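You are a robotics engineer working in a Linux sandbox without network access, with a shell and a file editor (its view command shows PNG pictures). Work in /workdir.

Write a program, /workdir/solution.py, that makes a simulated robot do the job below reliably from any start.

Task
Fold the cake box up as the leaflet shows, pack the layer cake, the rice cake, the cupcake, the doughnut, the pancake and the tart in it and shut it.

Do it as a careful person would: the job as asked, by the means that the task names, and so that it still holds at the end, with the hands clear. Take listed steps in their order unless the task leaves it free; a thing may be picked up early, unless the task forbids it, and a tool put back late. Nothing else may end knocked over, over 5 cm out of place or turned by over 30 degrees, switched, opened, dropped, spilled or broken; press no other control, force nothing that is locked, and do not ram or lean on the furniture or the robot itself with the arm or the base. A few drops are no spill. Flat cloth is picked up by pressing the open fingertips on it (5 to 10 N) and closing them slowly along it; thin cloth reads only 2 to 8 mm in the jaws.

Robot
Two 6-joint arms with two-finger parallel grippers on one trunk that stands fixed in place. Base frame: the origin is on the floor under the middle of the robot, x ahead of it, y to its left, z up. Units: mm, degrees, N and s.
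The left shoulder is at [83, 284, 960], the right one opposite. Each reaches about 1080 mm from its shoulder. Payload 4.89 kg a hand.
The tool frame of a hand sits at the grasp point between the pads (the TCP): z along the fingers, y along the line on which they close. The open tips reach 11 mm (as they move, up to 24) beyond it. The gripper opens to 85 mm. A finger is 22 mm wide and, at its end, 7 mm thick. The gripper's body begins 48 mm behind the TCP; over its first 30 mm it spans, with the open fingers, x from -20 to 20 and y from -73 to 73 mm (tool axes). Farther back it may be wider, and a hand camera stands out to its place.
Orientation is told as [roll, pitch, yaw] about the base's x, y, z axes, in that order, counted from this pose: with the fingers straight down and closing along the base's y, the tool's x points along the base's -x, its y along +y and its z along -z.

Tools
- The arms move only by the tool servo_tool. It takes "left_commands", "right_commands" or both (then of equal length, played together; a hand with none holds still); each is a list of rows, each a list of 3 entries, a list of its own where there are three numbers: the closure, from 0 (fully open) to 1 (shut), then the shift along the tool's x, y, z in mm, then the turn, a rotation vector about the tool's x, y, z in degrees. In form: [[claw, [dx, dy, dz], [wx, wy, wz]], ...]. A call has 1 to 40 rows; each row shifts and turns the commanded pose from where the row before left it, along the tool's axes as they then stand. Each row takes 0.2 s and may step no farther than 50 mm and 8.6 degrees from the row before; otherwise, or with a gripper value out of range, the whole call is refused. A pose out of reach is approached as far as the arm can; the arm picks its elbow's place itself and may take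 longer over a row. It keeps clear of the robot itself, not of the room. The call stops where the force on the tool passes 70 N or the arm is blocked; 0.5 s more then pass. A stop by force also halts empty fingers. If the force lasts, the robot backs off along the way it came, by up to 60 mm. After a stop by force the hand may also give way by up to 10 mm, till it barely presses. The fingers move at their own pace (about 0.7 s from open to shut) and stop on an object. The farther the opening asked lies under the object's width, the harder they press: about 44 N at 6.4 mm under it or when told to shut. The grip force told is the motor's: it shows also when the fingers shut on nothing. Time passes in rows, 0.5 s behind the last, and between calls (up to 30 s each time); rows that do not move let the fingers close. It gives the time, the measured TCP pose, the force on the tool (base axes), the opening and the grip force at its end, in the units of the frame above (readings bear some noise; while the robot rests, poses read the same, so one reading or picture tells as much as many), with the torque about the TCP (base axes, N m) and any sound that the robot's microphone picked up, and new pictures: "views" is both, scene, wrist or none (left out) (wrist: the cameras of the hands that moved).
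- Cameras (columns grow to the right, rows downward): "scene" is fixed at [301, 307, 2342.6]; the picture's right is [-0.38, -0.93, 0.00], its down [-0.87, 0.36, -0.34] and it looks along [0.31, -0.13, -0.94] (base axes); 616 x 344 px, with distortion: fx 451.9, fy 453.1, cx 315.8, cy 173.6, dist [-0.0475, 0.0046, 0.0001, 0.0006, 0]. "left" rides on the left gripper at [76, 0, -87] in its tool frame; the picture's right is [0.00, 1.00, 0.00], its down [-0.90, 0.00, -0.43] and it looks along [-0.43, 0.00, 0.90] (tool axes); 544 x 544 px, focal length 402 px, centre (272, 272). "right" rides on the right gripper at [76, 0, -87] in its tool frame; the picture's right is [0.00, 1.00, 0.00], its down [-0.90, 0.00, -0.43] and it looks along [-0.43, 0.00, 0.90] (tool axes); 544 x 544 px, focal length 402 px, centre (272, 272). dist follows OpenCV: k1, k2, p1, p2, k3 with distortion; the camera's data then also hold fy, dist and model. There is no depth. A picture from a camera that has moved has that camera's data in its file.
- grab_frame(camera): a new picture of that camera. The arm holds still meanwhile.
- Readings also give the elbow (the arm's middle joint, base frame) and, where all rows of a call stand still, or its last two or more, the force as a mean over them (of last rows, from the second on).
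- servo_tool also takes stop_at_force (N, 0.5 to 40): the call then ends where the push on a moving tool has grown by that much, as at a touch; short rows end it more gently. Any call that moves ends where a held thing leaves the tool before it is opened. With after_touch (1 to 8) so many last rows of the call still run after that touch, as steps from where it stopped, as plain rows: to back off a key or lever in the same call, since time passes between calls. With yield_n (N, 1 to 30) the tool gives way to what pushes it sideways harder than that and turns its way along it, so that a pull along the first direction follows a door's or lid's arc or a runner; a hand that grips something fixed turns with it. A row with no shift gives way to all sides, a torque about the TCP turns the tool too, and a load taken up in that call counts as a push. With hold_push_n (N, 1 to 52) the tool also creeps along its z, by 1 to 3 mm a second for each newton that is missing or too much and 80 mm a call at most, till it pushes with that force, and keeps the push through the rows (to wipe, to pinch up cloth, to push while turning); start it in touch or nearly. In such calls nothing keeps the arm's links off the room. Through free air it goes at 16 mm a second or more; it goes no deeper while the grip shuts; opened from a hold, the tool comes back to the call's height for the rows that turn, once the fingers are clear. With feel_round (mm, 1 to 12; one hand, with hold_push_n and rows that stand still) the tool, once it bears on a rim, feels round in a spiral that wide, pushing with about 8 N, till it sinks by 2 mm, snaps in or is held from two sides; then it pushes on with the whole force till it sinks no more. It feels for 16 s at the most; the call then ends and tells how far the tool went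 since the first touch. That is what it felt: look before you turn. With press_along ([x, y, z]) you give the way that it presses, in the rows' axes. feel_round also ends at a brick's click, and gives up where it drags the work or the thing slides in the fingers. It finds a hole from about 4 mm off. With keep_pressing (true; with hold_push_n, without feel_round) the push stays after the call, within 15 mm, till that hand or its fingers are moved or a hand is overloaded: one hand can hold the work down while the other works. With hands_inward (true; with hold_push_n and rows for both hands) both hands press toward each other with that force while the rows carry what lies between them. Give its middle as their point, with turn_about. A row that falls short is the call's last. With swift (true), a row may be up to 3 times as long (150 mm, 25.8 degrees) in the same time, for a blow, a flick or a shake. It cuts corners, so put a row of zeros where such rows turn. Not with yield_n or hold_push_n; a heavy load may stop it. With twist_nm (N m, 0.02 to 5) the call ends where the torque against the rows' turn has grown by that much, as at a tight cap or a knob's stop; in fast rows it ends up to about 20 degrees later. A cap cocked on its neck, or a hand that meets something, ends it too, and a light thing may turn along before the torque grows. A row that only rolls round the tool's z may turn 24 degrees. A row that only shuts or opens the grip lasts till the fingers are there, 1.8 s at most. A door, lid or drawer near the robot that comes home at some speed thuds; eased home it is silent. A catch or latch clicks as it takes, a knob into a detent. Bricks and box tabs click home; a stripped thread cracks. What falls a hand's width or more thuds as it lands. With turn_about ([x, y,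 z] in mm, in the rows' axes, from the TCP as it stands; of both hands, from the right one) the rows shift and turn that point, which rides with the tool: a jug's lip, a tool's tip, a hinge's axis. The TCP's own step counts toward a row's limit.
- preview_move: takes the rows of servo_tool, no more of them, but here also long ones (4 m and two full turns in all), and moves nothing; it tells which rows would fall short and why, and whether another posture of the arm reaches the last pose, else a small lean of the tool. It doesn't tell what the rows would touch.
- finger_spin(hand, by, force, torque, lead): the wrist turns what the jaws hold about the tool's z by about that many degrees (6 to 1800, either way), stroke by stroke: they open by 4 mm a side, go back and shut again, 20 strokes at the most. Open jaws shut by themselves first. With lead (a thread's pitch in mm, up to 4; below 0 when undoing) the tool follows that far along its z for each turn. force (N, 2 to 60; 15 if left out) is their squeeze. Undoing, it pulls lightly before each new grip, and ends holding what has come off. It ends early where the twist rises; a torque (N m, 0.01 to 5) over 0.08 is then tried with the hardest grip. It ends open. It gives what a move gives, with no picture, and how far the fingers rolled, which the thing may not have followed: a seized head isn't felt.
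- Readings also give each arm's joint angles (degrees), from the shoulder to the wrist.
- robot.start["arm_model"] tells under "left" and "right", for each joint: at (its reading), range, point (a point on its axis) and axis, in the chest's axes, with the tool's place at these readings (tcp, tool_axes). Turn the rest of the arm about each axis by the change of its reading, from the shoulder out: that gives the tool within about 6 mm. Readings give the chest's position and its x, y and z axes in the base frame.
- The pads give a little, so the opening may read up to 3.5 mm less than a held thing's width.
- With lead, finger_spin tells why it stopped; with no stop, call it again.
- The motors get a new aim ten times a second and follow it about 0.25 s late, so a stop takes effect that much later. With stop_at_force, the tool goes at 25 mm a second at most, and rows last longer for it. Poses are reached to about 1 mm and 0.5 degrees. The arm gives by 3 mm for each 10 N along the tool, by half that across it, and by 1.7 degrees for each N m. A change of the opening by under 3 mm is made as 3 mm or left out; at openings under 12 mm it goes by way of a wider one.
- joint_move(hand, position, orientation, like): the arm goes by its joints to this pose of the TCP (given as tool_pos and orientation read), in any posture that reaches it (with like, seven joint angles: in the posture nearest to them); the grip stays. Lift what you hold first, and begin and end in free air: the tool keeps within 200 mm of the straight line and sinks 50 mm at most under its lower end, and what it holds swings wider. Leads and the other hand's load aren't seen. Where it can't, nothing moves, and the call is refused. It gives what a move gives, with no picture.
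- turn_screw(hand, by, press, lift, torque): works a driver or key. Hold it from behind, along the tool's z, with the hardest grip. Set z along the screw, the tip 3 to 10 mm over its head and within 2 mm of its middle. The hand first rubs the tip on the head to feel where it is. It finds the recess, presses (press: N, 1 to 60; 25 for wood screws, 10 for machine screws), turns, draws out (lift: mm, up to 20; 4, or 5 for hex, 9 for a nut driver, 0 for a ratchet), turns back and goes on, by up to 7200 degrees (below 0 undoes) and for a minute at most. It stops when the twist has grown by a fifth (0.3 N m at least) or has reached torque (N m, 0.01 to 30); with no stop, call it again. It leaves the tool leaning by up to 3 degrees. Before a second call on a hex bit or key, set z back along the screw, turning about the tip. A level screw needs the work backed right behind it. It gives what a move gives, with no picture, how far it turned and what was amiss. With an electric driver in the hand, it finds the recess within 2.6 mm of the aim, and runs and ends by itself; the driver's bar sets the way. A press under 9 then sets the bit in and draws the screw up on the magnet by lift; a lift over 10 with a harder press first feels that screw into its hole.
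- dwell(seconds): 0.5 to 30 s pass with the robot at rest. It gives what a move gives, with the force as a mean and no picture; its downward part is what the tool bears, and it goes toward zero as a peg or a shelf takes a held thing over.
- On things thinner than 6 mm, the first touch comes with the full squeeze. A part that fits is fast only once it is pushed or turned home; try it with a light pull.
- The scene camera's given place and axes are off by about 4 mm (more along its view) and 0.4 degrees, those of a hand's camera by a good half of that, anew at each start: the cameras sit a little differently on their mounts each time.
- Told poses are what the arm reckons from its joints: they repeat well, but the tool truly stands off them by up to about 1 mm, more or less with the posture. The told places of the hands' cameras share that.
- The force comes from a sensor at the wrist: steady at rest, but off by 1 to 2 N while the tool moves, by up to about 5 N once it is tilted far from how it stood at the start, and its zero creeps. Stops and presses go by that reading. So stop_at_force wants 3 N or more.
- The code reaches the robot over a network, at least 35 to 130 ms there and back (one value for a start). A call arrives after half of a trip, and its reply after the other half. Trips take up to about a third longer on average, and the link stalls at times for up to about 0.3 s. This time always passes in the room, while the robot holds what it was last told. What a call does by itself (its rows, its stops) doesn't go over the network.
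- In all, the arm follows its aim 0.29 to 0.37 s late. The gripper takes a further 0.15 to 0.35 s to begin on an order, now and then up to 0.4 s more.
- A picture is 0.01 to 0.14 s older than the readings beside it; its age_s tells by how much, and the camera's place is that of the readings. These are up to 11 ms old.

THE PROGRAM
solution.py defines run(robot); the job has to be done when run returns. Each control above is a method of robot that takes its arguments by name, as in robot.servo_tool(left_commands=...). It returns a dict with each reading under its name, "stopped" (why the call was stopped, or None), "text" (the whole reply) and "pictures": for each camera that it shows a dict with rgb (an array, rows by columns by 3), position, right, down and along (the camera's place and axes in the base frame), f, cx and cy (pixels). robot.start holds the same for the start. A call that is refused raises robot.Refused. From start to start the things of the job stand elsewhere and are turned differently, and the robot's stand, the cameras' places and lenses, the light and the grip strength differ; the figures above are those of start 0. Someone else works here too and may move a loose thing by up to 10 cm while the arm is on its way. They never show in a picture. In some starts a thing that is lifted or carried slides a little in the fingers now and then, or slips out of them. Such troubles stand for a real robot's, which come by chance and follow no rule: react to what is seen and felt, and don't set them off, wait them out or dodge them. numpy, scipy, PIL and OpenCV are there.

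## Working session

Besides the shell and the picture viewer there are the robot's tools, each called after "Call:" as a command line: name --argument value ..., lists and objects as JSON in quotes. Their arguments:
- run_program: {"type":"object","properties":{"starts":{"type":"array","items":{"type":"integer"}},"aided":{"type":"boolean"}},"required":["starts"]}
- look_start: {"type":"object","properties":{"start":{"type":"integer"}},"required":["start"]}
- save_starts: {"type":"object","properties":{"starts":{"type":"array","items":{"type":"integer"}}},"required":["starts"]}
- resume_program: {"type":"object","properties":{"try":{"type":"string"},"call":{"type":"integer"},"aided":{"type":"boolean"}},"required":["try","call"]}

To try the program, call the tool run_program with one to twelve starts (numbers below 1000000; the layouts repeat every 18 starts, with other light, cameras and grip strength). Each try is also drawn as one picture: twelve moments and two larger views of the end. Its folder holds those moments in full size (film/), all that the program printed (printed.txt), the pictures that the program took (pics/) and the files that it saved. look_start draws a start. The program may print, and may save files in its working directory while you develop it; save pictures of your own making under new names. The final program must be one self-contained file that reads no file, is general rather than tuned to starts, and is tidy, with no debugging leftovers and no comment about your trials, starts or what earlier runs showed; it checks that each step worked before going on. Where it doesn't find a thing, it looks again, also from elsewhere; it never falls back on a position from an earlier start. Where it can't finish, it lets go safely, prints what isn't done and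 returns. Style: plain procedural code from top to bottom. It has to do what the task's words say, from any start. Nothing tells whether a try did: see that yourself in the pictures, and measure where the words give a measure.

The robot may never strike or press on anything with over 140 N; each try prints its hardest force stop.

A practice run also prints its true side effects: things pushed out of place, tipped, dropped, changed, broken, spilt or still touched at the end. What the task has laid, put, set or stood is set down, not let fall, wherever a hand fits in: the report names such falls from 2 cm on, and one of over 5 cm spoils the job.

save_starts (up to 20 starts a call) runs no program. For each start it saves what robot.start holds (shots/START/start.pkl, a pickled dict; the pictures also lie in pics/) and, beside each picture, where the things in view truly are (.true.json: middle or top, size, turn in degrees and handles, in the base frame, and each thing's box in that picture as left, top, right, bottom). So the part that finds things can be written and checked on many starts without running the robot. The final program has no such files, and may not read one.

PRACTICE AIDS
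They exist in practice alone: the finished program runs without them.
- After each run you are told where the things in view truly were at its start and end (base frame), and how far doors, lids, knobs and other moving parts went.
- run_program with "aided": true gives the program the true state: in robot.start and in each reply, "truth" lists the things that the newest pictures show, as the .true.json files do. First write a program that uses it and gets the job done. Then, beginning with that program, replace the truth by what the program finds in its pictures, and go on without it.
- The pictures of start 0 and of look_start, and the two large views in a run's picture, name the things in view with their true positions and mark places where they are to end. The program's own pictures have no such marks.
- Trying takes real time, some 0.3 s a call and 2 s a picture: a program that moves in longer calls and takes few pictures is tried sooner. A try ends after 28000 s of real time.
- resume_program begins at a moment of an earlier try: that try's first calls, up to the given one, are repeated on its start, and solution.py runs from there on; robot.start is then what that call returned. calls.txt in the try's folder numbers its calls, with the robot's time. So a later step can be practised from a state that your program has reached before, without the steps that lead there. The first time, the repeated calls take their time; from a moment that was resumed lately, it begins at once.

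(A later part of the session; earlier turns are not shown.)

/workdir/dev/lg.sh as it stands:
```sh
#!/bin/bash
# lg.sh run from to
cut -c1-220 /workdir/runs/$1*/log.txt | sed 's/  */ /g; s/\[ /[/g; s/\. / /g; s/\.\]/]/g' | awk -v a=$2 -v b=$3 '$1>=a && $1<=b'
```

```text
truly, at the start (base frame, mm): cake box middle [788.0, -121.0, 741.0], turned 10.0 degrees; layer cake middle [885.0, 280.0, 765.0], turned 73.0 degrees; cake box inside top [788.0, -119.0, 743.0], turned 10.0 degrees; rice cake middle [805.0, -437.0, 765.0], turned -86.0 degrees; cupcake middle [809.0, 318.0, 767.0], turned 61.0 degrees; doughnut middle [890.0, -446.0, 760.0], turned -98.0 degrees; pancake middle [733.0, 357.0, 761.0], turned 76.0 degrees; tart middle [975.0, -455.0, 761.0], turned -83.0 degrees; leaf board middle [809.0, 318.0, 745.0], turned 66.0 degrees; cake box lid flap middle [737.0, 177.0, 741.0], turned to 0.0 degrees (shut 90.0, open 0.0); cake box lid middle [753.0, 82.0, 741.0], turned to 0.0 degrees (shut 90.0, open 0.0); cake box right lid wing middle [861.0, 104.0, 741.0], turned to 0.0 degrees (shut 90.0, open 0.0); cake box left lid wing middle [644.0, 66.0, 741.0], turned to 0.0 degrees (shut 90.0, open 0.0); cake box left front ear middle [688.0, -247.0, 741.0], turned to -0.0 degrees (shut 90.0, open 0.0); cake box back wall middle [770.0, -17.0, 741.0], turned to -0.0 degrees (shut 90.0, open 0.0); cake box left side middle [669.0, -142.0, 741.0], turned to 0.0 degrees (shut 90.0, open 0.0)
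truly, at the end (base frame, mm): cake box middle [705.0, -77.0, 741.0], turned 1.0 degrees; layer cake middle [651.0, -42.0, 758.0], turned 0.0 degrees; cake box inside top [705.0, -75.0, 743.0], turned 1.0 degrees; rice cake middle [654.0, -108.0, 758.0], turned 1.0 degrees; cupcake middle [701.0, -38.0, 760.0], turned 70.0 degrees; doughnut middle [707.0, -100.0, 753.0], turned -106.0 degrees; pancake middle [752.0, -39.0, 754.0], turned 1.0 degrees; tart middle [758.0, -101.0, 754.0], turned -79.0 degrees; cake box lid middle [705.0, -70.0, 788.0], turned to 93.7 degrees (shut 90.0, open 0.0); cake box back wall middle [705.0, 6.0, 766.0], turned to 87.8 degrees (shut 90.0, open 0.0); cake box wall top middle [706.0, -155.0, 790.0], turned to 85.6 degrees (shut 90.0, open 0.0); cake box left back ear middle [635.0, 0.0, 766.0], turned to 92.3 degrees (shut 90.0, open 0.0); cake box right back ear middle [774.0, 1.0, 766.0], turned to 92.3 degrees (shut 90.0, open 0.0); cake box left lid wing middle [616.0, -74.0, 769.0], turned to 98.9 degrees (shut 90.0, open 0.0); cake box right lid wing middle [795.0, -72.0, 769.0], turned to 98.7 degrees (shut 90.0, open 0.0); cake box left side middle [609.0, -78.0, 766.0], turned to 89.7 degrees (shut 90.0, open 0.0)
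truly, parts that move: cake box lid flap turns from 90 (shut) to 0 (open) degrees: 0 at the start, 0 to 104.1 on the way, 86.1 at the end; cake box lid turns from 90 (shut) to 0 (open) degrees: 0 at the start, -0.4 to 93.7 on the way, 93.7 at the end; cake box right lid wing turns from 90 (shut) to 0 (open) degrees: 0 at the start, 0 to 168.3 on the way, 98.7 at the end; cake box left lid wing turns from 90 (shut) to 0 (open) degrees: 0 at the start, 0 to 168.5 on the way, 98.9 at the end; cake box left front ear turns from 90 (shut) to 0 (open) degrees: -0 at the start, -42 to 157.4 on the way, 89.6 at the end; cake box back wall turns from 90 (shut) to 0 (open) degrees: -0 at the start, -0 to 90.7 on the way, 87.8 at the end; cake box left side turns from 90 (shut) to 0 (open) degrees: 0 at the start, 0 to 149.9 on the way, 89.7 at the end; cake box left back ear turns from 90 (shut) to 0 (open) degrees: 0 at the start, -41.9 to 162.2 on the way, 92.3 at the end
The box is folded, packed and shut.

start 78: the program ran to its end; ended at 279 s after 119 calls; force stops 1, the hardest at 70 N; side effects: none; picture: runs/062_start78/film.png
truly, at the start (base frame, mm): cake box middle [767.0, 5.0, 741.0], turned -161.0 degrees; layer cake middle [711.0, 414.0, 765.0], turned -85.0 degrees; cake box inside top [767.0, 3.0, 743.0], turned -161.0 degrees; rice cake middle [755.0, -373.0, 765.0], turned -153.0 degrees; cupcake middle [796.0, 407.0, 767.0], turned -97.0 degrees; doughnut middle [781.0, -455.0, 760.0], turned -165.0 degrees; pancake middle [881.0, 401.0, 761.0], turned -82.0 degrees; tart middle [807.0, -536.0, 761.0], turned -150.0 degrees; cake box right lid wing middle [729.0, -229.0, 741.0], turned to 0.0 degrees (shut 90.0, open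 0.0); cake box lid flap middle [863.0, -282.0, 741.0], turned to 0.0 degrees (shut 90.0, open 0.0); cake box lid middle [832.0, -191.0, 741.0], turned to 0.0 degrees (shut 90.0, open 0.0); leaf board middle [781.0, -455.0, 745.0], turned -160.0 degrees; cake box right back ear middle [686.0, -133.0, 741.0], turned to 0.0 degrees (shut 90.0, open 0.0); cake box inner wall middle [716.0, 156.0, 741.0], turned to 0.0 degrees (shut 90.0, open 0.0); cake box back wall middle [800.0, -96.0, 741.0], turned to -0.0 degrees (shut 90.0, open 0.0); cake box right front ear middle [618.0, 68.0, 741.0], turned to -0.0 degrees (shut 90.0, open 0.0)
truly, at the end (base frame, mm): cake box middle [645.0, 47.0, 742.0], turned -180.0 degrees; layer cake middle [711.0, 414.0, 765.0], turned -85.0 degrees; cake box inside top [645.0, 45.0, 743.0], turned -180.0 degrees; rice cake middle [734.0, -382.0, 765.0], turned -147.0 degrees; cupcake middle [796.0, 407.0, 767.0], turned -97.0 degrees; doughnut middle [767.0, -460.0, 760.0], turned -159.0 degrees; pancake middle [881.0, 401.0, 761.0], turned -82.0 degrees; tart middle [802.0, -538.0, 761.0], turned -143.0 degrees; cake box wall top middle [644.0, 125.0, 790.0], turned to 79.2 degrees (shut 90.0, open 0.0); cake box right back ear middle [576.0, -33.0, 765.0], turned to 87.5 degrees (shut 90.0, open 0.0); cake box back wall middle [645.0, -59.0, 741.0], turned to -0.0 degrees (shut 90.0, open 0.0); cake box left back ear middle [715.0, -32.0, 765.0], turned to 87.4 degrees (shut 90.0, open 0.0); cake box right front ear middle [577.0, 125.0, 765.0], turned to 89.6 degrees (shut 90.0, open 0.0); cake box inner wall middle [644.0, 122.0, 767.0], turned to 99.8 degrees (shut 90.0, open 0.0); cake box front wall middle [644.0, 129.0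, 766.0], turned to 89.5 degrees (shut 90.0, open 0.0); cake box right side middle [548.0, 46.0, 766.0], turned to 90.1 degrees (shut 90.0, open 0.0)
truly, parts that move: cake box right lid wing turns from 90 (shut) to 0 (open) degrees: 0 at the start, 0 to 0 on the way, 0 at the end; cake box lid flap turns from 90 (shut) to 0 (open) degrees: 0 at the start, 0 to 0 on the way, 0 at the end; cake box lid turns from 90 (shut) to 0 (open) degrees: 0 at the start, 0 to 0 on the way, 0 at the end; cake box right back ear turns from 90 (shut) to 0 (open) degrees: 0 at the start, -34.4 to 157.4 on the way, 87.5 at the end; cake box inner wall turns from 90 (shut) to 0 (open) degrees: 0 at the start, 0 to 109.7 on the way, 99.8 at the end; cake box back wall turns from 90 (shut) to 0 (open) degrees: -0 at the start, -0 to 1.9 on the way, -0 at the end; cake box right front ear turns from 90 (shut) to 0 (open) degrees: -0 at the start, -34.4 to 158.1 on the way, 89.6 at the end; cake box wall top turns from 90 (shut) to 0 (open) degrees: -0 at the start, -0 to 97.7 on the way, 79.2 at the end
Stopped: the left hand was held up on its way. Not done: locking the front wall, raising the lid, folding the wings and flap, pushing the box onto the table, packing the cakes, shutting the box.

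start 79: the program ran to its end; ended at 782 s after 364 calls; force stops 0; side effects: none; picture: runs/062_start79/film.png
truly, at the start (base frame, mm): cake box middle [763.0, 57.0, 741.0], turned -159.0 degrees; layer cake middle [757.0, 322.0, 765.0], turned 11.0 degrees; cake box inside top [764.0, 56.0, 743.0], turned -159.0 degrees; rice cake middle [911.0, -385.0, 765.0], turned 157.0 degrees; cupcake middle [755.0, 407.0, 767.0], turned -1.0 degrees; doughnut middle [864.0, -457.0, 760.0], turned 145.0 degrees; pancake middle [752.0, 493.0, 761.0], turned 14.0 degrees; tart middle [818.0, -528.0, 761.0], turned 160.0 degrees; leaf board middle [755.0, 407.0, 745.0], turned 4.0 degrees; cake box inner wall middle [706.0, 207.0, 741.0], turned to 0.0 degrees (shut 90.0, open 0.0); cake box wall top middle [716.0, 182.0, 741.0], turned to -0.0 degrees (shut 90.0, open 0.0); cake box front wall middle [725.0, 156.0, 741.0], turned to -0.0 degrees (shut 90.0, open 0.0); cake box right front ear middle [612.0, 114.0, 741.0], turned to -0.0 degrees (shut 90.0, open 0.0); cake box right back ear middle [688.0, -84.0, 741.0], turned to 0.0 degrees (shut 90.0, open 0.0); cake box left front ear middle [837.0, 200.0, 741.0], turned to -0.0 degrees (shut 90.0, open 0.0); cake box right lid wing middle [735.0, -178.0, 741.0], turned to 0.0 degrees (shut 90.0, open 0.0)
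truly, at the end (base frame, mm): cake box middle [706.0, 60.0, 741.0], turned 179.0 degrees; cake box inside top [706.0, 59.0, 743.0], turned 179.0 degrees; cake box lid middle [706.0, 53.0, 787.0], turned to 94.1 degrees (shut 90.0, open 0.0); cake box back wall middle [705.0, -22.0, 766.0], turned to 87.5 degrees (shut 90.0, open 0.0); cake box wall top middle [708.0, 139.0, 789.0], turned to 94.7 degrees (shut 90.0, open 0.0); cake box right back ear middle [635.0, -17.0, 765.0], turned to 89.6 degrees (shut 90.0, open 0.0); cake box right lid wing middle [617.0, 58.0, 769.0], turned to 99.6 degrees (shut 90.0, open 0.0); cake box left lid wing middle [795.0, 54.0, 769.0], turned to 99.9 degrees (shut 90.0, open 0.0); cake box right side middle [610.0, 62.0, 766.0], turned to 90.0 degrees (shut 90.0, open 0.0); cake box left side middle [803.0, 59.0, 766.0], turned to 89.8 degrees (shut 90.0, open 0.0); cake box lid flap middle [707.0, 131.0, 766.0], turned to 85.6 degrees (shut 90.0, open 0.0); cake box inner wall middle [708.0, 135.0, 765.0], turned to 84.4 degrees (shut 90.0, open 0.0); cake box front wall middle [708.0, 142.0, 766.0], turned to 89.4 degrees (shut 90.0, open 0.0); cake box right front ear middle [640.0, 140.0, 766.0], turned to 89.6 degrees (shut 90.0, open 0.0); leaf board middle [864.0, -457.0, 745.0], turned 150.0 degrees; box leaflet middle [1109.0, -52.0, 873.0], turned -92.0 degrees
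truly, parts that move: cake box inner wall turns from 90 (shut) to 0 (open) degrees: 0 at the start, 0 to 109.7 on the way, 84.4 at the end; cake box wall top turns from 90 (shut) to 0 (open) degrees: -0 at the start, -0 to 97.8 on the way, 94.7 at the end; cake box front wall turns from 90 (shut) to 0 (open) degrees: -0 at the start, -0 to 90.4 on the way, 89.4 at the end; cake box right front ear turns from 90 (shut) to 0 (open) degrees: -0 at the start, -36 to 156.9 on the way, 89.6 at the end; cake box right back ear turns from 90 (shut) to 0 (open) degrees: 0 at the start, -36 to 161.1 on the way, 89.6 at the end; cake box left front ear turns from 90 (shut) to 0 (open) degrees: -0 at the start, -27.9 to 155.6 on the way, 89.6 at the end; cake box right lid wing turns from 90 (shut) to 0 (open) degrees: 0 at the start, 0 to 170.1 on the way, 99.6 at the end; cake box right side turns from 90 (shut) to 0 (open) degrees: 0 at the start, -0.3 to 148.5 on the way, 90 at the end
The box is folded, packed and shut.

start 80: the program ran to its end; ended at 869 s after 403 calls; force stops 0; side effects: none; picture: runs/062_start80/film.png
truly, at the start (base frame, mm): cake box middle [846.0, 41.0, 741.0], turned 156.0 degrees; layer cake middle [799.0, 515.0, 765.0], turned -168.0 degrees; cake box inside top [846.0, 39.0, 743.0], turned 156.0 degrees; rice cake middle [879.0, -502.0, 765.0], turned 12.0 degrees; cupcake middle [803.0, 430.0, 767.0], turned -180.0 degrees; doughnut middle [876.0, -417.0, 760.0], turned 0.0 degrees; pancake middle [807.0, 345.0, 761.0], turned -165.0 degrees; tart middle [873.0, -332.0, 761.0], turned 15.0 degrees; cake box lid flap middle [723.0, -235.0, 741.0], turned to 0.0 degrees (shut 90.0, open 0.0); cake box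 right lid wing middle [660.0, -105.0, 741.0], turned to 0.0 degrees (shut 90.0, open 0.0); cake box lid middle [762.0, -148.0, 741.0], turned to -0.0 degrees (shut 90.0, open 0.0); cake box left lid wing middle [862.0, -195.0, 741.0], turned to 0.0 degrees (shut 90.0, open 0.0); cake box back wall middle [803.0, -56.0, 741.0], turned to -0.0 degrees (shut 90.0, open 0.0); cake box right back ear middle [693.0, -6.0, 741.0], turned to 0.0 degrees (shut 90.0, open 0.0); leaf board middle [876.0, -417.0, 745.0], turned 5.0 degrees; cake box right side middle [736.0, 90.0, 741.0], turned to 0.0 degrees (shut 90.0, open 0.0)
truly, at the end (base frame, mm): cake box middle [808.0, 60.0, 741.0], turned -180.0 degrees; cake box inside top [808.0, 58.0, 743.0], turned -180.0 degrees; cake box lid middle [808.0, 53.0, 787.0], turned to 94.2 degrees (shut 90.0, open 0.0); cake box back wall middle [808.0, -23.0, 766.0], turned to 87.5 degrees (shut 90.0, open 0.0); cake box wall top middle [807.0, 139.0, 789.0], turned to 91.0 degrees (shut 90.0, open 0.0); cake box right back ear middle [739.0, -19.0, 766.0], turned to 89.4 degrees (shut 90.0, open 0.0); cake box right lid wing middle [719.0, 55.0, 769.0], turned to 99.4 degrees (shut 90.0, open 0.0); cake box left lid wing middle [897.0, 56.0, 769.0], turned to 99.0 degrees (shut 90.0, open 0.0); cake box right side middle [711.0, 59.0, 766.0], turned to 89.7 degrees (shut 90.0, open 0.0); cake box left side middle [904.0, 61.0, 766.0], turned to 89.5 degrees (shut 90.0, open 0.0); cake box lid flap middle [807.0, 130.0, 765.0], turned to 85.5 degrees (shut 90.0, open 0.0); cake box inner wall middle [807.0, 135.0, 766.0], turned to 88.1 degrees (shut 90.0, open 0.0); cake box front wall middle [807.0, 142.0, 766.0], turned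 to 89.4 degrees (shut 90.0, open 0.0); cake box right front ear middle [740.0, 138.0, 766.0], turned to 89.6 degrees (shut 90.0, open 0.0); leaf board middle [877.0, -418.0, 745.0], turned 5.0 degrees
truly, parts that move: cake box lid flap turns from 90 (shut) to 0 (open) degrees: 0 at the start, 0 to 104.6 on the way, 85.5 at the end; cake box right lid wing turns from 90 (shut) to 0 (open) degrees: 0 at the start, -0.6 to 169.9 on the way, 99.4 at the end; cake box lid turns from 90 (shut) to 0 (open) degrees: -0 at the start, -1.1 to 94.2 on the way, 94.2 at the end; cake box left lid wing turns from 90 (shut) to 0 (open) degrees: 0 at the start, 0 to 169.1 on the way, 99 at the end; cake box back wall turns from 90 (shut) to 0 (open) degrees: -0 at the start, -0 to 90.7 on the way, 87.5 at the end; cake box right back ear turns from 90 (shut) to 0 (open) degrees: 0 at the start, -27.9 to 160.1 on the way, 89.4 at the end; cake box right side turns from 90 (shut) to 0 (open) degrees: 0 at the start, -0.3 to 146.6 on the way, 89.7 at the end; cake box right front ear turns from 90 (shut) to 0 (open) degrees: -0 at the start, -27.9 to 156.2 on the way, 89.6 at the end
The box is folded, packed and shut.

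start 81: the program ran to its end; ended at 870 s after 429 calls; force stops 0; side effects: none; picture: runs/062_start81/film.png
truly, at the start (base frame, mm): cake box middle [801.0, 7.0, 741.0], turned 158.0 degrees; layer cake middle [928.0, 481.0, 765.0], turned 126.0 degrees; cake box inside top [800.0, 5.0, 743.0], turned 158.0 degrees; rice cake middle [860.0, -359.0, 765.0], turned 149.0 degrees; cupcake middle [851.0, 443.0, 767.0], turned 114.0 degrees; doughnut middle [804.0, -424.0, 760.0], turned 137.0 degrees; pancake middle [775.0, 405.0, 761.0], turned 129.0 degrees; tart middle [748.0, -488.0, 761.0], turned 152.0 degrees; cake box right lid wing middle [620.0, -146.0, 741.0], turned to 0.0 degrees (shut 90.0, open 0.0); cake box lid flap middle [689.0, -274.0, 741.0], turned to 0.0 degrees (shut 90.0, open 0.0); cake box lid middle [724.0, -185.0, 741.0], turned to 0.0 degrees (shut 90.0, open 0.0); cake box right back ear middle [650.0, -46.0, 741.0], turned to 0.0 degrees (shut 90.0, open 0.0); cake box back wall middle [761.0, -91.0, 741.0], turned to -0.0 degrees (shut 90.0, open 0.0); cake box left lid wing middle [826.0, -228.0, 741.0], turned to 0.0 degrees (shut 90.0, open 0.0); cake box right front ear middle [729.0, 151.0, 741.0], turned to -0.0 degrees (shut 90.0, open 0.0); cake box left back ear middle [874.0, -135.0, 741.0], turned to 0.0 degrees (shut 90.0, open 0.0)
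truly, at the end (base frame, mm): cake box middle [706.0, 57.0, 741.0], turned 180.0 degrees; cake box inside top [706.0, 55.0, 743.0], turned 180.0 degrees; cake box lid middle [706.0, 50.0, 787.0], turned to 94.1 degrees (shut 90.0, open 0.0); cake box back wall middle [706.0, -26.0, 766.0], turned to 87.8 degrees (shut 90.0, open 0.0); cake box wall top middle [707.0, 135.0, 789.0], turned to 91.9 degrees (shut 90.0, open 0.0); cake box right back ear middle [637.0, -20.0, 766.0], turned to 92.6 degrees (shut 90.0, open 0.0); cake box right lid wing middle [618.0, 52.0, 769.0], turned to 100.2 degrees (shut 90.0, open 0.0); cake box left lid wing middle [795.0, 52.0, 769.0], turned to 99.7 degrees (shut 90.0, open 0.0); cake box right side middle [610.0, 57.0, 766.0], turned to 89.6 degrees (shut 90.0, open 0.0); cake box left side middle [803.0, 56.0, 766.0], turned to 89.6 degrees (shut 90.0, open 0.0); cake box lid flap middle [707.0, 127.0, 765.0], turned to 85.7 degrees (shut 90.0, open 0.0); cake box inner wall middle [707.0, 131.0, 766.0], turned to 87.3 degrees (shut 90.0, open 0.0); cake box front wall middle [707.0, 138.0, 766.0], turned to 89.4 degrees (shut 90.0, open 0.0); cake box right front ear middle [639.0, 135.0, 766.0], turned to 89.6 degrees (shut 90.0, open 0.0); leaf board middle [804.0, -424.0, 745.0], turned 142.0 degrees; box leaflet middle [1079.0, -51.0, 873.0], turned -92.0 degrees
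truly, parts that move: cake box right lid wing turns from 90 (shut) to 0 (open) degrees: 0 at the start, -0.6 to 170.9 on the way, 100.2 at the end; cake box lid flap turns from 90 (shut) to 0 (open) degrees: 0 at the start, 0 to 103.2 on the way, 85.7 at the end; cake box lid turns from 90 (shut) to 0 (open) degrees: 0 at the start, -1.3 to 94.1 on the way, 94.1 at the end; cake box right back ear turns from 90 (shut) to 0 (open) degrees: 0 at the start, -31.9 to 162.2 on the way, 92.6 at the end; cake box back wall turns from 90 (shut) to 0 (open) degrees: -0 at the start, -0.1 to 90.7 on the way, 87.8 at the end; cake box left lid wing turns from 90 (shut) to 0 (open) degrees: 0 at the start, 0 to 170.1 on the way, 99.7 at the end; cake box right front ear turns from 90 (shut) to 0 (open) degrees: -0 at the start, -32 to 158.8 on the way, 89.6 at the end; cake box left back ear turns from 90 (shut) to 0 (open) degrees: 0 at the start, -27.9 to 160 on the way, 92.7 at the end
The box is folded, packed and shut.

start 82: the program ran to its end; ended at 856 s after 388 calls; force stops 0; side effects: none; picture: runs/062_start82/film.png
truly, at the start (base frame, mm): cake box middle [794.0, 93.0, 741.0], turned 23.0 degrees; layer cake middle [949.0, 456.0, 765.0], turned 67.0 degrees; cake box inside top [794.0, 95.0, 743.0], turned 23.0 degrees; rice cake middle [774.0, -281.0, 765.0], turned -84.0 degrees; cupcake middle [878.0, 502.0, 767.0], turned 55.0 degrees; doughnut middle [859.0, -287.0, 760.0], turned -96.0 degrees; pancake middle [806.0, 548.0, 761.0], turned 70.0 degrees; tart middle [943.0, -293.0, 761.0], turned -81.0 degrees; cake box lid flap middle [676.0, 371.0, 741.0], turned to 0.0 degrees (shut 90.0, open 0.0); cake box lid middle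 [713.0, 283.0, 741.0], turned to -0.0 degrees (shut 90.0, open 0.0); cake box left front ear middle [726.0, -53.0, 741.0], turned to -0.0 degrees (shut 90.0, open 0.0); cake box right lid wing middle [814.0, 329.0, 741.0], turned to 0.0 degrees (shut 90.0, open 0.0); cake box left side middle [683.0, 46.0, 741.0], turned to 0.0 degrees (shut 90.0, open 0.0); cake box left lid wing middle [610.0, 243.0, 741.0], turned to 0.0 degrees (shut 90.0, open 0.0); cake box back wall middle [753.0, 191.0, 741.0], turned to -0.0 degrees (shut 90.0, open 0.0); cake box right back ear middle [864.0, 237.0, 741.0], turned to 0.0 degrees (shut 90.0, open 0.0)
truly, at the end (base frame, mm): cake box middle [756.0, -35.0, 741.0], turned 0.0 degrees; layer cake middle [702.0, 1.0, 758.0], turned 0.0 degrees; cake box inside top [756.0, -33.0, 743.0], turned 0.0 degrees; rice cake middle [701.0, -65.0, 758.0], turned -1.0 degrees; cupcake middle [751.0, 4.0, 760.0], turned 46.0 degrees; doughnut middle [754.0, -60.0, 753.0], turned -108.0 degrees; pancake middle [804.0, 2.0, 754.0], turned -1.0 degrees; tart middle [809.0, -61.0, 754.0], turned -87.0 degrees; cake box lid middle [756.0, -28.0, 787.0], turned to 94.0 degrees (shut 90.0, open 0.0); cake box back wall middle [756.0, 48.0, 766.0], turned to 87.5 degrees (shut 90.0, open 0.0); cake box wall top middle [755.0, -113.0, 789.0], turned to 93.9 degrees (shut 90.0, open 0.0); cake box left back ear middle [687.0, 44.0, 765.0], turned to 89.4 degrees (shut 90.0, open 0.0); cake box right back ear middle [826.0, 43.0, 766.0], turned to 89.4 degrees (shut 90.0, open 0.0); cake box left lid wing middle [667.0, -30.0, 769.0], turned to 98.8 degrees (shut 90.0, open 0.0); cake box right lid wing middle [845.0, -31.0, 769.0], turned to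 98.5 degrees (shut 90.0, open 0.0); cake box left side middle [659.0, -34.0, 766.0], turned to 90.0 degrees (shut 90.0, open 0.0)
truly, parts that move: cake box lid flap turns from 90 (shut) to 0 (open) degrees: 0 at the start, 0 to 103.9 on the way, 85.6 at the end; cake box lid turns from 90 (shut) to 0 (open) degrees: -0 at the start, -1.2 to 94 on the way, 94 at the end; cake box left front ear turns from 90 (shut) to 0 (open) degrees: -0 at the start, -33.7 to 154.2 on the way, 89.6 at the end; cake box right lid wing turns from 90 (shut) to 0 (open) degrees: 0 at the start, 0 to 168.7 on the way, 98.5 at the end; cake box left side turns from 90 (shut) to 0 (open) degrees: 0 at the start, -0.5 to 148 on the way, 90 at the end; cake box left lid wing turns from 90 (shut) to 0 (open) degrees: 0 at the start, -1 to 168.6 on the way, 98.8 at the end; cake box back wall turns from 90 (shut) to 0 (open) degrees: -0 at the start, -0 to 90.7 on the way, 87.5 at the end; cake box right back ear turns from 90 (shut) to 0 (open) degrees: 0 at the start, -25.1 to 162.1 on the way, 89.4 at the end
The box is folded, packed and shut.

start 83: the program ran to its end; ended at 858 s after 400 calls; force stops 0; side effects: none; picture: runs/062_start83/film.png
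truly, at the start (base frame, mm): cake box middle [819.0, -74.0, 741.0], turned 5.0 degrees; layer cake middle [748.0, 389.0, 765.0], turned -114.0 degrees; cake box inside top [819.0, -72.0, 743.0], turned 5.0 degrees; rice cake middle [804.0, -566.0, 765.0], turned 22.0 degrees; cupcake middle [819.0, 342.0, 767.0], turned -126.0 degrees; doughnut middle [786.0, -483.0, 760.0], turned 10.0 degrees; pancake middle [889.0, 294.0, 761.0], turned -111.0 degrees; tart middle [768.0, -400.0, 761.0], turned 25.0 degrees; cake box left lid wing middle [692.0, 126.0, 741.0], turned to 0.0 degrees (shut 90.0, open 0.0); cake box lid flap middle [794.0, 227.0, 741.0], turned to 0.0 degrees (shut 90.0, open 0.0); leaf board middle [819.0, 342.0, 745.0], turned -121.0 degrees; cake box lid middle [802.0, 132.0, 741.0], turned to 0.0 degrees (shut 90.0, open 0.0); cake box left front ear middle [708.0, -191.0, 741.0], turned to -0.0 degrees (shut 90.0, open 0.0); leaf board middle [786.0, -483.0, 745.0], turned 15.0 degrees; cake box left back ear middle [690.0, 21.0, 741.0], turned to 0.0 degrees (shut 90.0, open 0.0); cake box back wall middle [810.0, 32.0, 741.0], turned to -0.0 degrees (shut 90.0, open 0.0)
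truly, at the end (base frame, mm): cake box middle [706.0, -66.0, 741.0], turned 1.0 degrees; layer cake middle [654.0, -31.0, 758.0], turned -179.0 degrees; cake box inside top [706.0, -64.0, 743.0], turned 1.0 degrees; rice cake middle [652.0, -98.0, 758.0], turned 1.0 degrees; cupcake middle [701.0, -26.0, 760.0], turned -119.0 degrees; doughnut middle [706.0, -90.0, 753.0], turned 16.0 degrees; pancake middle [756.0, -27.0, 754.0], turned -179.0 degrees; tart middle [759.0, -91.0, 754.0], turned 24.0 degrees; cake box lid middle [706.0, -59.0, 787.0], turned to 93.9 degrees (shut 90.0, open 0.0); cake box back wall middle [705.0, 17.0, 766.0], turned to 87.7 degrees (shut 90.0, open 0.0); cake box wall top middle [708.0, -144.0, 789.0], turned to 93.9 degrees (shut 90.0, open 0.0); cake box left back ear middle [636.0, 10.0, 765.0], turned to 91.8 degrees (shut 90.0, open 0.0); cake box right back ear middle [775.0, 13.0, 766.0], turned to 91.7 degrees (shut 90.0, open 0.0); cake box left lid wing middle [617.0, -63.0, 769.0], turned to 99.0 degrees (shut 90.0, open 0.0); cake box right lid wing middle [795.0, -60.0, 769.0], turned to 98.4 degrees (shut 90.0, open 0.0); cake box left side middle [610.0, -67.0, 766.0], turned to 90.0 degrees (shut 90.0, open 0.0)
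truly, parts that move: cake box left lid wing turns from 90 (shut) to 0 (open) degrees: 0 at the start, 0 to 168.6 on the way, 99 at the end; cake box lid flap turns from 90 (shut) to 0 (open) degrees: 0 at the start, 0 to 103 on the way, 85.8 at the end; cake box lid turns from 90 (shut) to 0 (open) degrees: 0 at the start, -1.3 to 93.9 on the way, 93.9 at the end; cake box left front ear turns from 90 (shut) to 0 (open) degrees: -0 at the start, -36.1 to 154.2 on the way, 89.6 at the end; cake box left back ear turns from 90 (shut) to 0 (open) degrees: 0 at the start, -36.1 to 160.5 on the way, 91.8 at the end; cake box back wall turns from 90 (shut) to 0 (open) degrees: -0 at the start, -0 to 90.7 on the way, 87.7 at the end; cake box left side turns from 90 (shut) to 0 (open) degrees: 0 at the start, -0.2 to 148.5 on the way, 90 at the end; cake box front wall turns from 90 (shut) to 0 (open) degrees: -0 at the start, -0 to 90.4 on the way, 89.4 at the end
The box is folded, packed and shut.

start 84: the program ran to its end; ended at 837 s after 380 calls; force stops 0; side effects: none; picture: runs/062_start84/film.png
truly, at the start (base frame, mm): cake box middle [768.0, 37.0, 741.0], turned -179.0 degrees; layer cake middle [779.0, 330.0, 765.0], turned -80.0 degrees; cake box inside top [769.0, 36.0, 743.0], turned -179.0 degrees; rice cake middle [744.0, -498.0, 765.0], turned -107.0 degrees; cupcake middle [864.0, 330.0, 767.0], turned -92.0 degrees; doughnut middle [820.0, -536.0, 760.0], turned -119.0 degrees; pancake middle [950.0, 330.0, 761.0], turned -77.0 degrees; tart middle [897.0, -573.0, 761.0], turned -104.0 degrees; cake box right lid wing middle [663.0, -174.0, 741.0], turned to 0.0 degrees (shut 90.0, open 0.0); cake box right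 front ear middle [645.0, 142.0, 741.0], turned to -0.0 degrees (shut 90.0, open 0.0); cake box lid flap middle [776.0, -265.0, 741.0], turned to 0.0 degrees (shut 90.0, open 0.0); cake box right back ear middle [651.0, -71.0, 741.0], turned to 0.0 degrees (shut 90.0, open 0.0); cake box lid middle [773.0, -169.0, 741.0], turned to 0.0 degrees (shut 90.0, open 0.0); cake box right side middle [648.0, 35.0, 741.0], turned to 0.0 degrees (shut 90.0, open 0.0); cake box inner wall middle [765.0, 197.0, 741.0], turned to 0.0 degrees (shut 90.0, open 0.0); cake box wall top middle [765.0, 171.0, 741.0], turned to -0.0 degrees (shut 90.0, open 0.0)
truly, at the end (base frame, mm): cake box middle [706.0, 67.0, 741.0], turned -180.0 degrees; cake box inside top [706.0, 65.0, 743.0], turned -180.0 degrees; cake box lid middle [706.0, 60.0, 786.0], turned to 94.9 degrees (shut 90.0, open 0.0); cake box back wall middle [707.0, -16.0, 766.0], turned to 87.6 degrees (shut 90.0, open 0.0); cake box wall top middle [706.0, 146.0, 789.0], turned to 93.7 degrees (shut 90.0, open 0.0); cake box right back ear middle [637.0, -12.0, 765.0], turned to 89.4 degrees (shut 90.0, open 0.0); cake box right lid wing middle [617.0, 62.0, 768.0], turned to 98.7 degrees (shut 90.0, open 0.0); cake box left lid wing middle [795.0, 63.0, 768.0], turned to 98.5 degrees (shut 90.0, open 0.0); cake box right side middle [610.0, 66.0, 766.0], turned to 90.0 degrees (shut 90.0, open 0.0); cake box left side middle [803.0, 68.0, 766.0], turned to 89.7 degrees (shut 90.0, open 0.0); cake box lid flap middle [706.0, 137.0, 763.0], turned to 84.8 degrees (shut 90.0, open 0.0); cake box inner wall middle [706.0, 142.0, 765.0], turned to 85.5 degrees (shut 90.0, open 0.0); cake box front wall middle [706.0,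 149.0, 766.0], turned to 89.4 degrees (shut 90.0, open 0.0); cake box right front ear middle [638.0, 145.0, 766.0], turned to 89.6 degrees (shut 90.0, open 0.0); box leaflet middle [1032.0, -179.0, 873.0], turned -92.0 degrees; leaf board middle [820.0, -536.0, 745.0], turned -114.0 degrees
truly, parts that move: cake box right lid wing turns from 90 (shut) to 0 (open) degrees: 0 at the start, -0.1 to 168.2 on the way, 98.7 at the end; cake box right front ear turns from 90 (shut) to 0 (open) degrees: -0 at the start, -37 to 155.6 on the way, 89.6 at the end; cake box lid flap turns from 90 (shut) to 0 (open) degrees: 0 at the start, 0 to 103.9 on the way, 84.8 at the end; cake box right back ear turns from 90 (shut) to 0 (open) degrees: 0 at the start, -37 to 160.4 on the way, 89.4 at the end; cake box lid turns from 90 (shut) to 0 (open) degrees: 0 at the start, -1.2 to 94.9 on the way, 94.9 at the end; cake box right side turns from 90 (shut) to 0 (open) degrees: 0 at the start, 0 to 148.7 on the way, 90 at the end; cake box inner wall turns from 90 (shut) to 0 (open) degrees: 0 at the start, 0 to 108.9 on the way, 85.5 at the end; cake box wall top turns from 90 (shut) to 0 (open) degrees: -0 at the start, -0 to 97.7 on the way, 93.7 at the end
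The box is folded, packed and shut.

start 85: the program ran to its end; ended at 875 s after 398 calls; force stops 0; side effects: none; picture: runs/062_start85/film.png
truly, at the start (base frame, mm): cake box middle [810.0, -118.0, 741.0], turned 175.0 degrees; layer cake middle [727.0, 442.0, 765.0], turned -142.0 degrees; cake box inside top [810.0, -119.0, 743.0], turned 175.0 degrees; rice cake middle [1038.0, -536.0, 765.0], turned 120.0 degrees; cupcake middle [768.0, 367.0, 767.0], turned -154.0 degrees; doughnut middle [959.0, -566.0, 760.0], turned 108.0 degrees; pancake middle [808.0, 292.0, 761.0], turned -139.0 degrees; tart middle [879.0, -596.0, 761.0], turned 123.0 degrees; cake box right front ear middle [700.0, 0.0, 741.0], turned to -0.0 degrees (shut 90.0, open 0.0); cake box right side middle [690.0, -107.0, 741.0], turned to 0.0 degrees (shut 90.0, open 0.0); leaf board middle [768.0, 367.0, 745.0], turned -149.0 degrees; cake box inner wall middle [825.0, 42.0, 741.0], turned to 0.0 degrees (shut 90.0, open 0.0); cake box wall top middle [822.0, 15.0, 741.0], turned to -0.0 degrees (shut 90.0, open 0.0)
truly, at the end (base frame, mm): cake box inside top [707.0, 67.0, 743.0], turned -180.0 degrees; cake box lid middle [707.0, 62.0, 787.0], turned to 94.2 degrees (shut 90.0, open 0.0); cake box back wall middle [707.0, -14.0, 766.0], turned to 87.5 degrees (shut 90.0, open 0.0); cake box wall top middle [706.0, 147.0, 789.0], turned to 92.2 degrees (shut 90.0, open 0.0); cake box right back ear middle [638.0, -10.0, 765.0], turned to 89.4 degrees (shut 90.0, open 0.0); cake box right lid wing middle [618.0, 64.0, 769.0], turned to 99.6 degrees (shut 90.0, open 0.0); cake box left lid wing middle [796.0, 65.0, 769.0], turned to 99.2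 degrees (shut 90.0, open 0.0); cake box right side middle [610.0, 68.0, 766.0], turned to 90.0 degrees (shut 90.0, open 0.0); cake box left side middle [803.0, 69.0, 766.0], turned to 89.6 degrees (shut 90.0, open 0.0); cake box lid flap middle [706.0, 139.0, 765.0], turned to 85.5 degrees (shut 90.0, open 0.0); cake box inner wall middle [706.0, 143.0, 766.0], turned to 86.9 degrees (shut 90.0, open 0.0); cake box front wall middle [706.0, 151.0, 766.0], turned to 89.4 degrees (shut 90.0, open 0.0); cake box right front ear middle [639.0, 147.0, 766.0], turned to 89.6 degrees (shut 90.0, open 0.0); leaf board middle [768.0, 367.0, 745.0], turned -149.0 degrees; box leaflet middle [1114.0, -26.0, 873.0], turned -82.0 degrees
truly, parts that move: cake box right front ear turns from 90 (shut) to 0 (open) degrees: -0 at the start, -36 to 160.1 on the way, 89.6 at the end; cake box right side turns from 90 (shut) to 0 (open) degrees: 0 at the start, -0.4 to 148.5 on the way, 90 at the end; cake box inner wall turns from 90 (shut) to 0 (open) degrees: 0 at the start, 0 to 105.8 on the way, 86.9 at the end; cake box wall top turns from 90 (shut) to 0 (open) degrees: -0 at the start, -0 to 98.2 on the way, 92.2 at the end; cake box right back ear turns from 90 (shut) to 0 (open) degrees: 0 at the start, -36 to 161.4 on the way, 89.4 at the end; cake box right lid wing turns from 90 (shut) to 0 (open) degrees: 0 at the start, -0.2 to 169.9 on the way, 99.6 at the end; cake box back wall turns from 90 (shut) to 0 (open) degrees: -0 at the start, -0 to 90.7 on the way, 87.5 at the end; cake box front wall turns from 90 (shut) to 0 (open) degrees: -0 at the start, -0.1 to 90.6 on the way, 89.4 at the end
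The box is folded, packed and shut.
```

```bash
cd /workdir; tail -14 runs/062_start78/trace.txt | cut -c1-200; dev/lg.sh 062_start78 98 119 | cut -c1-220; echo; grep -h "pinch_fro\|press_tab" runs/05[689]*/trace.txt runs/062*/trace.txt | cut -c1-110 | awk '{print}' | sed 's/fw=.*iw=/iw=/; s/lbe.*wt/wt/; s/lfe.*wt/wt/' | head -130
```

```text
pry_up #52 miss[1.2 0.  0. ] low-1.1
bore #56 10.5 lbe=-13 lfe=-13 ls=87 rbe=-17 rs=88
bore #61 1.0 lbe=-13 lfe=86 ls=80 rbe=-17 rs=88
bore #66 0.9 lbe=-13 ls=80 rbe=-17 rfe=88 rs=81
locate #71 walled [641.  -39.6   0.3] err[ 0.  -0.6  0.3] 0.94 lfe=86 rbe=-17 rfe=88 rs=81
hold #75 F shift[0.2 0.6 0. ] 0.97
bore #80 1.2 lbe=87 lfe=86 ls=80 rfe=88 rs=81
bore #85 0.7 lfe=86 ls=80 rbe=88 rfe=88 rs=82
locate #90 walled [640.7 -46.    0.2] err[-0.3 -1.   0.2] 0.94 lfe=86 rbe=88 rfe=88 rs=82
hold #94 L shift[ 0.5 -0.8 -0. ] 0.87
bore #108 4.8 fw=51 lbe=87 ls=88 rbe=88 rs=88 wt=55
pinch_fro #116 9.6 [  3.5  -1.2 -13.8] bw=2 fw=90 iw=110 lbe=87 rbe=88 rfe=90 rs=90 wt=70
   ! stopped in row 1 (right hand): the force on the tool passed its limit at 70 N (the readings are from after the stop); the commanded pose is now the measured one
withdraw #119 fw=90 iw=100 lbe=87 rbe=88 rfe=90 rs=90 wt=79
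98 218.1 lock_front/square_sid [642 -46 0] F[-135.6 -45 36.3][-0.3 0.3 -0.2] g0.0/25.5 L[0.4 29.2 7.7][-6.5 -2.3 40.1] g31.2/6.7 lbe=87 lfe=86 ls=88 rbe=88 rfe=88 rs=82
99 219.9 lock_front/square_sid [642 -46 0] F[-108.2 -45 36.2][-5.1 0.5 -0.8] g0.0/20.8 L[0.4 29.2 7.7][-5.7 -2 39.1] g31.2/6.2 lbe=87 lfe=86 ls=88 rbe=88 rfe=88 rs=92
100 221.2 lock_front/square_sid [642 -46 0] F[-125.9 -45.7 84.7][-0.3 0 -0.9] g0.0/25.0 L[0.4 29.2 7.7][-5.1 -1.5 39.6] g31.2/5.6 lbe=87 lfe=86 ls=88 rbe=88 rfe=88 rs=88
101 223.7 raise_fron/reach_unde [642 -46 0] F[-71.2 -219.8 17 ][1.1 3 -0.9] g0.0/25.7 L[0.4 29.2 7.7][-6.1 -2.5 39.6] g31.2/6.1 lbe=87 ls=88 rbe=88 rfe=88 rs=88
102 226.5 reach_unde/touch [642 -46 0] F[-71.9 -220.5 -31.2][1.2 3.7 -0.9] g0.0/24.7 L[0.4 29.2 7.7][-5.1 -2.9 39.1] g31.2/6.0 lbe=87 ls=88 rbe=88 rfe=88 rs=88
103 229.6 raise_fron/reach_unde [642 -46 0] F[-71.5 -174.9 -10.7][0.5 2.9 -1.3] g0.0/24.7 L[0.4 29.2 7.7][-5 -2.7 39.2] g31.2/5.4 fw=6 iw=2 lbe=87 ls=88 rbe=88 rs=88 wt=3
104 234.8 lock_front/raise_fron [642 -46 0] F[-1 -83.2 85.9][0.1 1.2 -0.2] g0.0/25.3 L[0.4 29.2 7.8][-4.6 -2.8 39.2] g30.7/5.4 fw=88 iw=6 lbe=87 ls=87 rbe=88 rs=88 wt=7
105 240.7 lock_front/raise_fron [643 -46 0] F[-0.8 -38.9 37 ][0.9 2.9 4 ] g0.0/25.3 L[0.4 29.2 7.8][-4.1 -2.6 39.4] g30.7/5.0 fw=90 iw=13 lbe=87 lfe=90 rbe=88 rfe=90 wt=98
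106 244.3 raise_fron/wait [643 -46 0] F[-0.8 -39 36.9][0.6 2.5 3.9] g0.0/25.0 L[0.5 29.2 7.8][-3.9 -2.6 38.9] g30.7/5.3 fw=90 iw=13 lbe=87 lfe=90 rbe=88 rfe=90 wt=98
107 248.1 lock_front/raise_fron [643 -46 0] F[-1.3 -126.3 79.9][-0.2 1.3 -0.6] g0.0/25.2 L[0.5 29.2 7.8][-3.9 -2.4 39 ] g30.7/4.8 fw=51 lbe=87 ls=88 rbe=88 rs=88 wt=55
108 249.5 bore/wait [643 -46 0] F[-1 -126.7 79.4][-0.4 1 -0.6] g0.0/25.0 L[0.5 29.2 7.8][-4.1 -2.7 38.9] g30.7/5.3 fw=51 lbe=87 ls=88 rbe=88 rs=88 wt=55
109 251.8 lock_front/pinch_fron [643 -46 0] F[-35.4 -146.1 57.2][1.6 2.9 -0.4] g55.9/0.1 L[0.5 29.2 7.8][-4.2 -2.6 39.2] g30.7/5.1 fw=51 lbe=87 rbe=88 rfe=88 rs=88 wt=55
110 256.2 lock_front/pinch_fron [643 -46 0] F[-35.2 -62.6 37.8][1 1.9 2 ] g56.7/1.0 L[0.5 29.2 7.8][-4 -3 38.8] g30.7/5.0 fw=87 iw=4 lbe=87 rbe=88 rfe=89 rs=88 wt=78
111 260.7 lock_front/pinch_fron [643 -47 0] F[-35.1 -72.6 16.5][3.8 15.6 -5 ] g21.3/27.8 L[0.5 29.1 7.8][-4.2 -4 39 ] g30.7/4.8 fw=89 iw=63 lbe=87 rbe=88 rfe=90 rs=90 wt=96
112 262.1 pinch_fron/wait [643 -47 0] F[-35 -72.7 16.5][3.8 14.5 -6.2] g21.3/27.1 L[0.5 29.1 8 ][-4.1 -5 39.6] g30.7/5.2 fw=89 iw=64 lbe=87 rbe=88 rfe=90 rs=90 wt=96
113 263.5 lock_front/pinch_fron [643 -47 0] F[-35.2 -72.7 16.6][3.2 1.9 -8.9] g20.8/27.5 L[0.5 29.1 8 ][-4.3 -4.4 39.3] g30.7/4.7 fw=89 iw=65 lbe=87 rbe=88 rfe=90 rs=90 wt=95
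114 265.0 lock_front/pinch_fron [643 -47 0] F[-35.4 -73 18.2][4.4 1.5 -9.8] g19.5/23.7 L[0.4 29.1 8.4][-4.8 -4.3 40.5] g30.7/5.3 fw=89 iw=72 lbe=87 rbe=88 rfe=90 rs=90 wt=90
115 267.1 lock_front/pinch_fron [643 -47 0] F[-35.7 -75 20.8][2.7 -1.7 -10.3] g15.6/27.3 L[0.4 29.1 8.6][-5.3 -3.6 41.8] g31.2/5.8 fw=89 iw=92 lbe=87 rbe=88 rfe=90 rs=90 wt=77
116 269.4 lock_front/pinch_fron [642 -47 0] F[-36 -77.5 22.6][3.5 -1.2 -13.8] g9.6/13.6 L[0.4 29.2 9 ][-5.4 -3.4 39.2] g30.7/5.4 bw=2 fw=90 iw=110 lbe=87 rbe=88 rfe=90 rs=90 wt=70
117 270.9 lock_front/press_tabs [642 -47 0] F[-35.9 -78.7 18.5][0.1 -0.2 -0.6] g13.5/0.1 L[0.4 29.2 8.7][-2.5 -2.1 4.4] g29.1/0.8 fw=90 iw=102 lbe=87 rbe=88 rfe=90 rs=90 wt=77
118 275.2 <module>/withdraw [645 -47 0] F[-36.3 -77.4 119.1][-0 -0.6 -1.2] g25.5/0.1 L[0.7 29 8.6][-2.4 -2.9 2.9] g29.9/0.5 iw=100 lbe=87 ls=90 rbe=88 rfe=90 rs=90 wt=79
119 278.7 <module>/withdraw [645 -47 0] F[-36.2 -77.4 119 ][0.2 -0.5 -0.9] g25.5/0.1 L[1.3 81.3 94.5][-1 -3.3 -0.3] g42.1/0.2 fw=90 iw=100 lbe=87 rbe=88 rfe=90 rs=90 wt=79

pinch_fro #112 9.4 [2.9 1.7 0.3] iw=109 wt=71
press_tab #121 iw=84 wt=95
pinch_fro #116 10.1 [  3.2   0.6 -13.1] bw=2 iw=110 wt=70
press_tab #125 iw=86 wt=93
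pinch_fro #125 9.7 [ 0.9 -9.7 -6.3] iw=110 wt=70
press_tab #134 iw=85 wt=94
pinch_fro #116 9.6 [  3.9   2.3 -11.8] iw=109 wt=71
press_tab #125 iw=85 wt=94
pinch_fro #121 10.9 [  0.9  -5.8 -10.8] iw=108 wt=70
press_tab #130 iw=88 wt=92
pinch_fro #119 11.3 [ 2.6 -8.  -8.4] iw=107 wt=69
press_tab #128 iw=85 wt=94
pinch_fro #116 10.4 [ -1.1  -1.3 -12. ] bw=3 iw=108 wt=70
press_tab #134 iw=86 wt=93
pinch_fro #116 17.1 [  2.7   1.2 -11.2] bw=2 iw=85 wt=81
pinch_fro #136 9.1 [ 3.5  0.2 -5.9] iw=108 wt=72
press_tab #145 iw=86 wt=94
pinch_fro #116 9.8 [  3.8   2.  -12.9] bw=2 iw=110 wt=70
press_tab #125 iw=85 wt=94
pinch_fro #114 9.5 [ 1.6 -6.6 -9.8] iw=109 wt=71
press_tab #123 iw=86 wt=93
pinch_fro #116 15.6 [  3.3   2.8 -12.4] bw=3 iw=93 wt=76
pinch_fro #136 9.2 [ 3.6  0.1 -7.5] iw=109 wt=71
press_tab #145 iw=87 wt=92
pinch_fro #116 9.6 [ -1.4  -5.6 -10.3] bw=2 iw=108 wt=71
press_tab #125 iw=88 wt=91
pinch_fro #114 9.6 [  4.3  -1.5 -10.8] iw=109 wt=71
press_tab #123 iw=85 wt=94
pinch_fro #116 16.8 [  0.4  -3.5 -11.1] bw=3 iw=90 wt=78
pinch_fro #136 10.0 [ 3.1 -3.5 -5. ] iw=109 wt=69
press_tab #145 iw=85 wt=94
pinch_fro #115 9.6 [ 3.5 -0.6 -5.6] iw=109 wt=71
press_tab #124 iw=88 wt=92
pinch_fro #112 9.2 [2.4 1.6 2.6] iw=109 wt=72
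press_tab #121 iw=85 wt=94
pinch_fro #115 9.7 [  0.3  -5.  -11.4] iw=110 wt=70
press_tab #124 iw=85 wt=94
pinch_fro #113 9.4 [2.2 1.9 0.3] iw=109 wt=71
press_tab #122 iw=85 wt=94
pinch_fro #116 10.4 [  3.5  -6.4 -10.6] bw=2 iw=109 wt=70
press_tab #125 iw=90 wt=90
pinch_fro #116 9.8 [-2.4 -2.1 -7.5] iw=107 wt=73
press_tab #125 iw=88 wt=91
pinch_fro #113 9.5 [ 2.2 -7.2 -3.3] iw=110 wt=70
press_tab #122 iw=85 wt=94
pinch_fro #116 18.4 [ 4.9 -0.8 -6.2] bw=2 iw=80 wt=85
pinch_fro #138 11.2 [  0.8  -7.4 -10.5] iw=107 wt=70
press_tab #147 iw=84 wt=95
pinch_fro #120 9.7 [ 3.1  1.2 -1.8] iw=109 wt=71
press_tab #129 iw=85 wt=94
pinch_fro #125 10.4 [  2.6  -3.8 -10.4] iw=109 wt=69
press_tab #134 iw=85 wt=94
pinch_fro #119 9.1 [ 0.9 -2.7 -7.4] iw=109 wt=71
press_tab #128 iw=84 wt=95
pinch_fro #113 9.1 [ 2.8 -1.3 -6.6] iw=109 wt=71
press_tab #122 iw=85 wt=94
pinch_fro #116 11.6 [  2.6  -5.5 -10.8] bw=2 iw=107 wt=70
press_tab #134 iw=92 wt=87
pinch_fro #114 10.4 [-0.2 -8.8 -9.3] iw=109 wt=69
press_tab #123 iw=85 wt=94
pinch_fro #113 9.2 [1.8 1.  0.3] iw=110 wt=70
press_tab #122 iw=85 wt=94
pinch_fro #114 10.5 [  2.4   1.8 -10.4] iw=109 wt=70
press_tab #126 iw=94 wt=85
pinch_fro #114 9.2 [ 3.1  1.4 -5.3] iw=109 wt=71
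press_tab #123 iw=85 wt=94
pinch_fro #116 9.9 [  3.3  -4.5 -11.3] bw=2 iw=109 wt=71
press_tab #125 iw=85 wt=94
pinch_fro #116 17.2 [  4.3   2.7 -12.3] bw=2 iw=87 wt=80
pinch_fro #137 9.7 [ 3.4 -4.8 -7.8] iw=108 wt=72
press_tab #146 iw=89 wt=90
pinch_fro #117 9.5 [ 1.4  3.3 -1.2] iw=109 wt=71
press_tab #126 iw=84 wt=95
pinch_fro #114 9.2 [ 2.7 -2.1 -4.2] iw=108 wt=72
press_tab #123 iw=85 wt=94
pinch_fro #116 9.7 [ 3.9 -1.5 -6.1] bw=2 iw=111 wt=69
press_tab #128 iw=94 wt=86
pinch_fro #116 9.6 [  3.5  -1.2 -13.8] bw=2 iw=110 wt=70
pinch_fro #116 9.6 [  3.8  -2.8 -12.5] bw=2 iw=110 wt=70
press_tab #125 iw=84 wt=95
pinch_fro #116 15.8 [ -1.1   1.9 -12.5] bw=3 iw=92 wt=77
pinch_fro #136 9.2 [ 1.7 -3.7 -2.5] iw=109 wt=71
press_tab #145 iw=88 wt=91
pinch_fro #116 13.3 [ 4.1  0.6 -6.5] bw=2 iw=102 wt=72
pinch_fro #136 9.2 [ 0.3 -4.9 -4.7] iw=109 wt=71
press_tab #145 iw=87 wt=92
pinch_fro #126 9.2 [ 1.1  2.6 -0.2] iw=109 wt=71
press_tab #135 iw=85 wt=94
pinch_fro #129 9.1 [ 0.2  1.9 -1.1] iw=109 wt=71
press_tab #138 iw=85 wt=94
pinch_fro #118 9.2 [ 2.9  0.1 -9.4] iw=109 wt=71
press_tab #127 iw=85 wt=94
pinch_fro #116 9.5 [-0.1 -1.6 -6.7] iw=106 wt=74
press_tab #125 iw=87 wt=92
```

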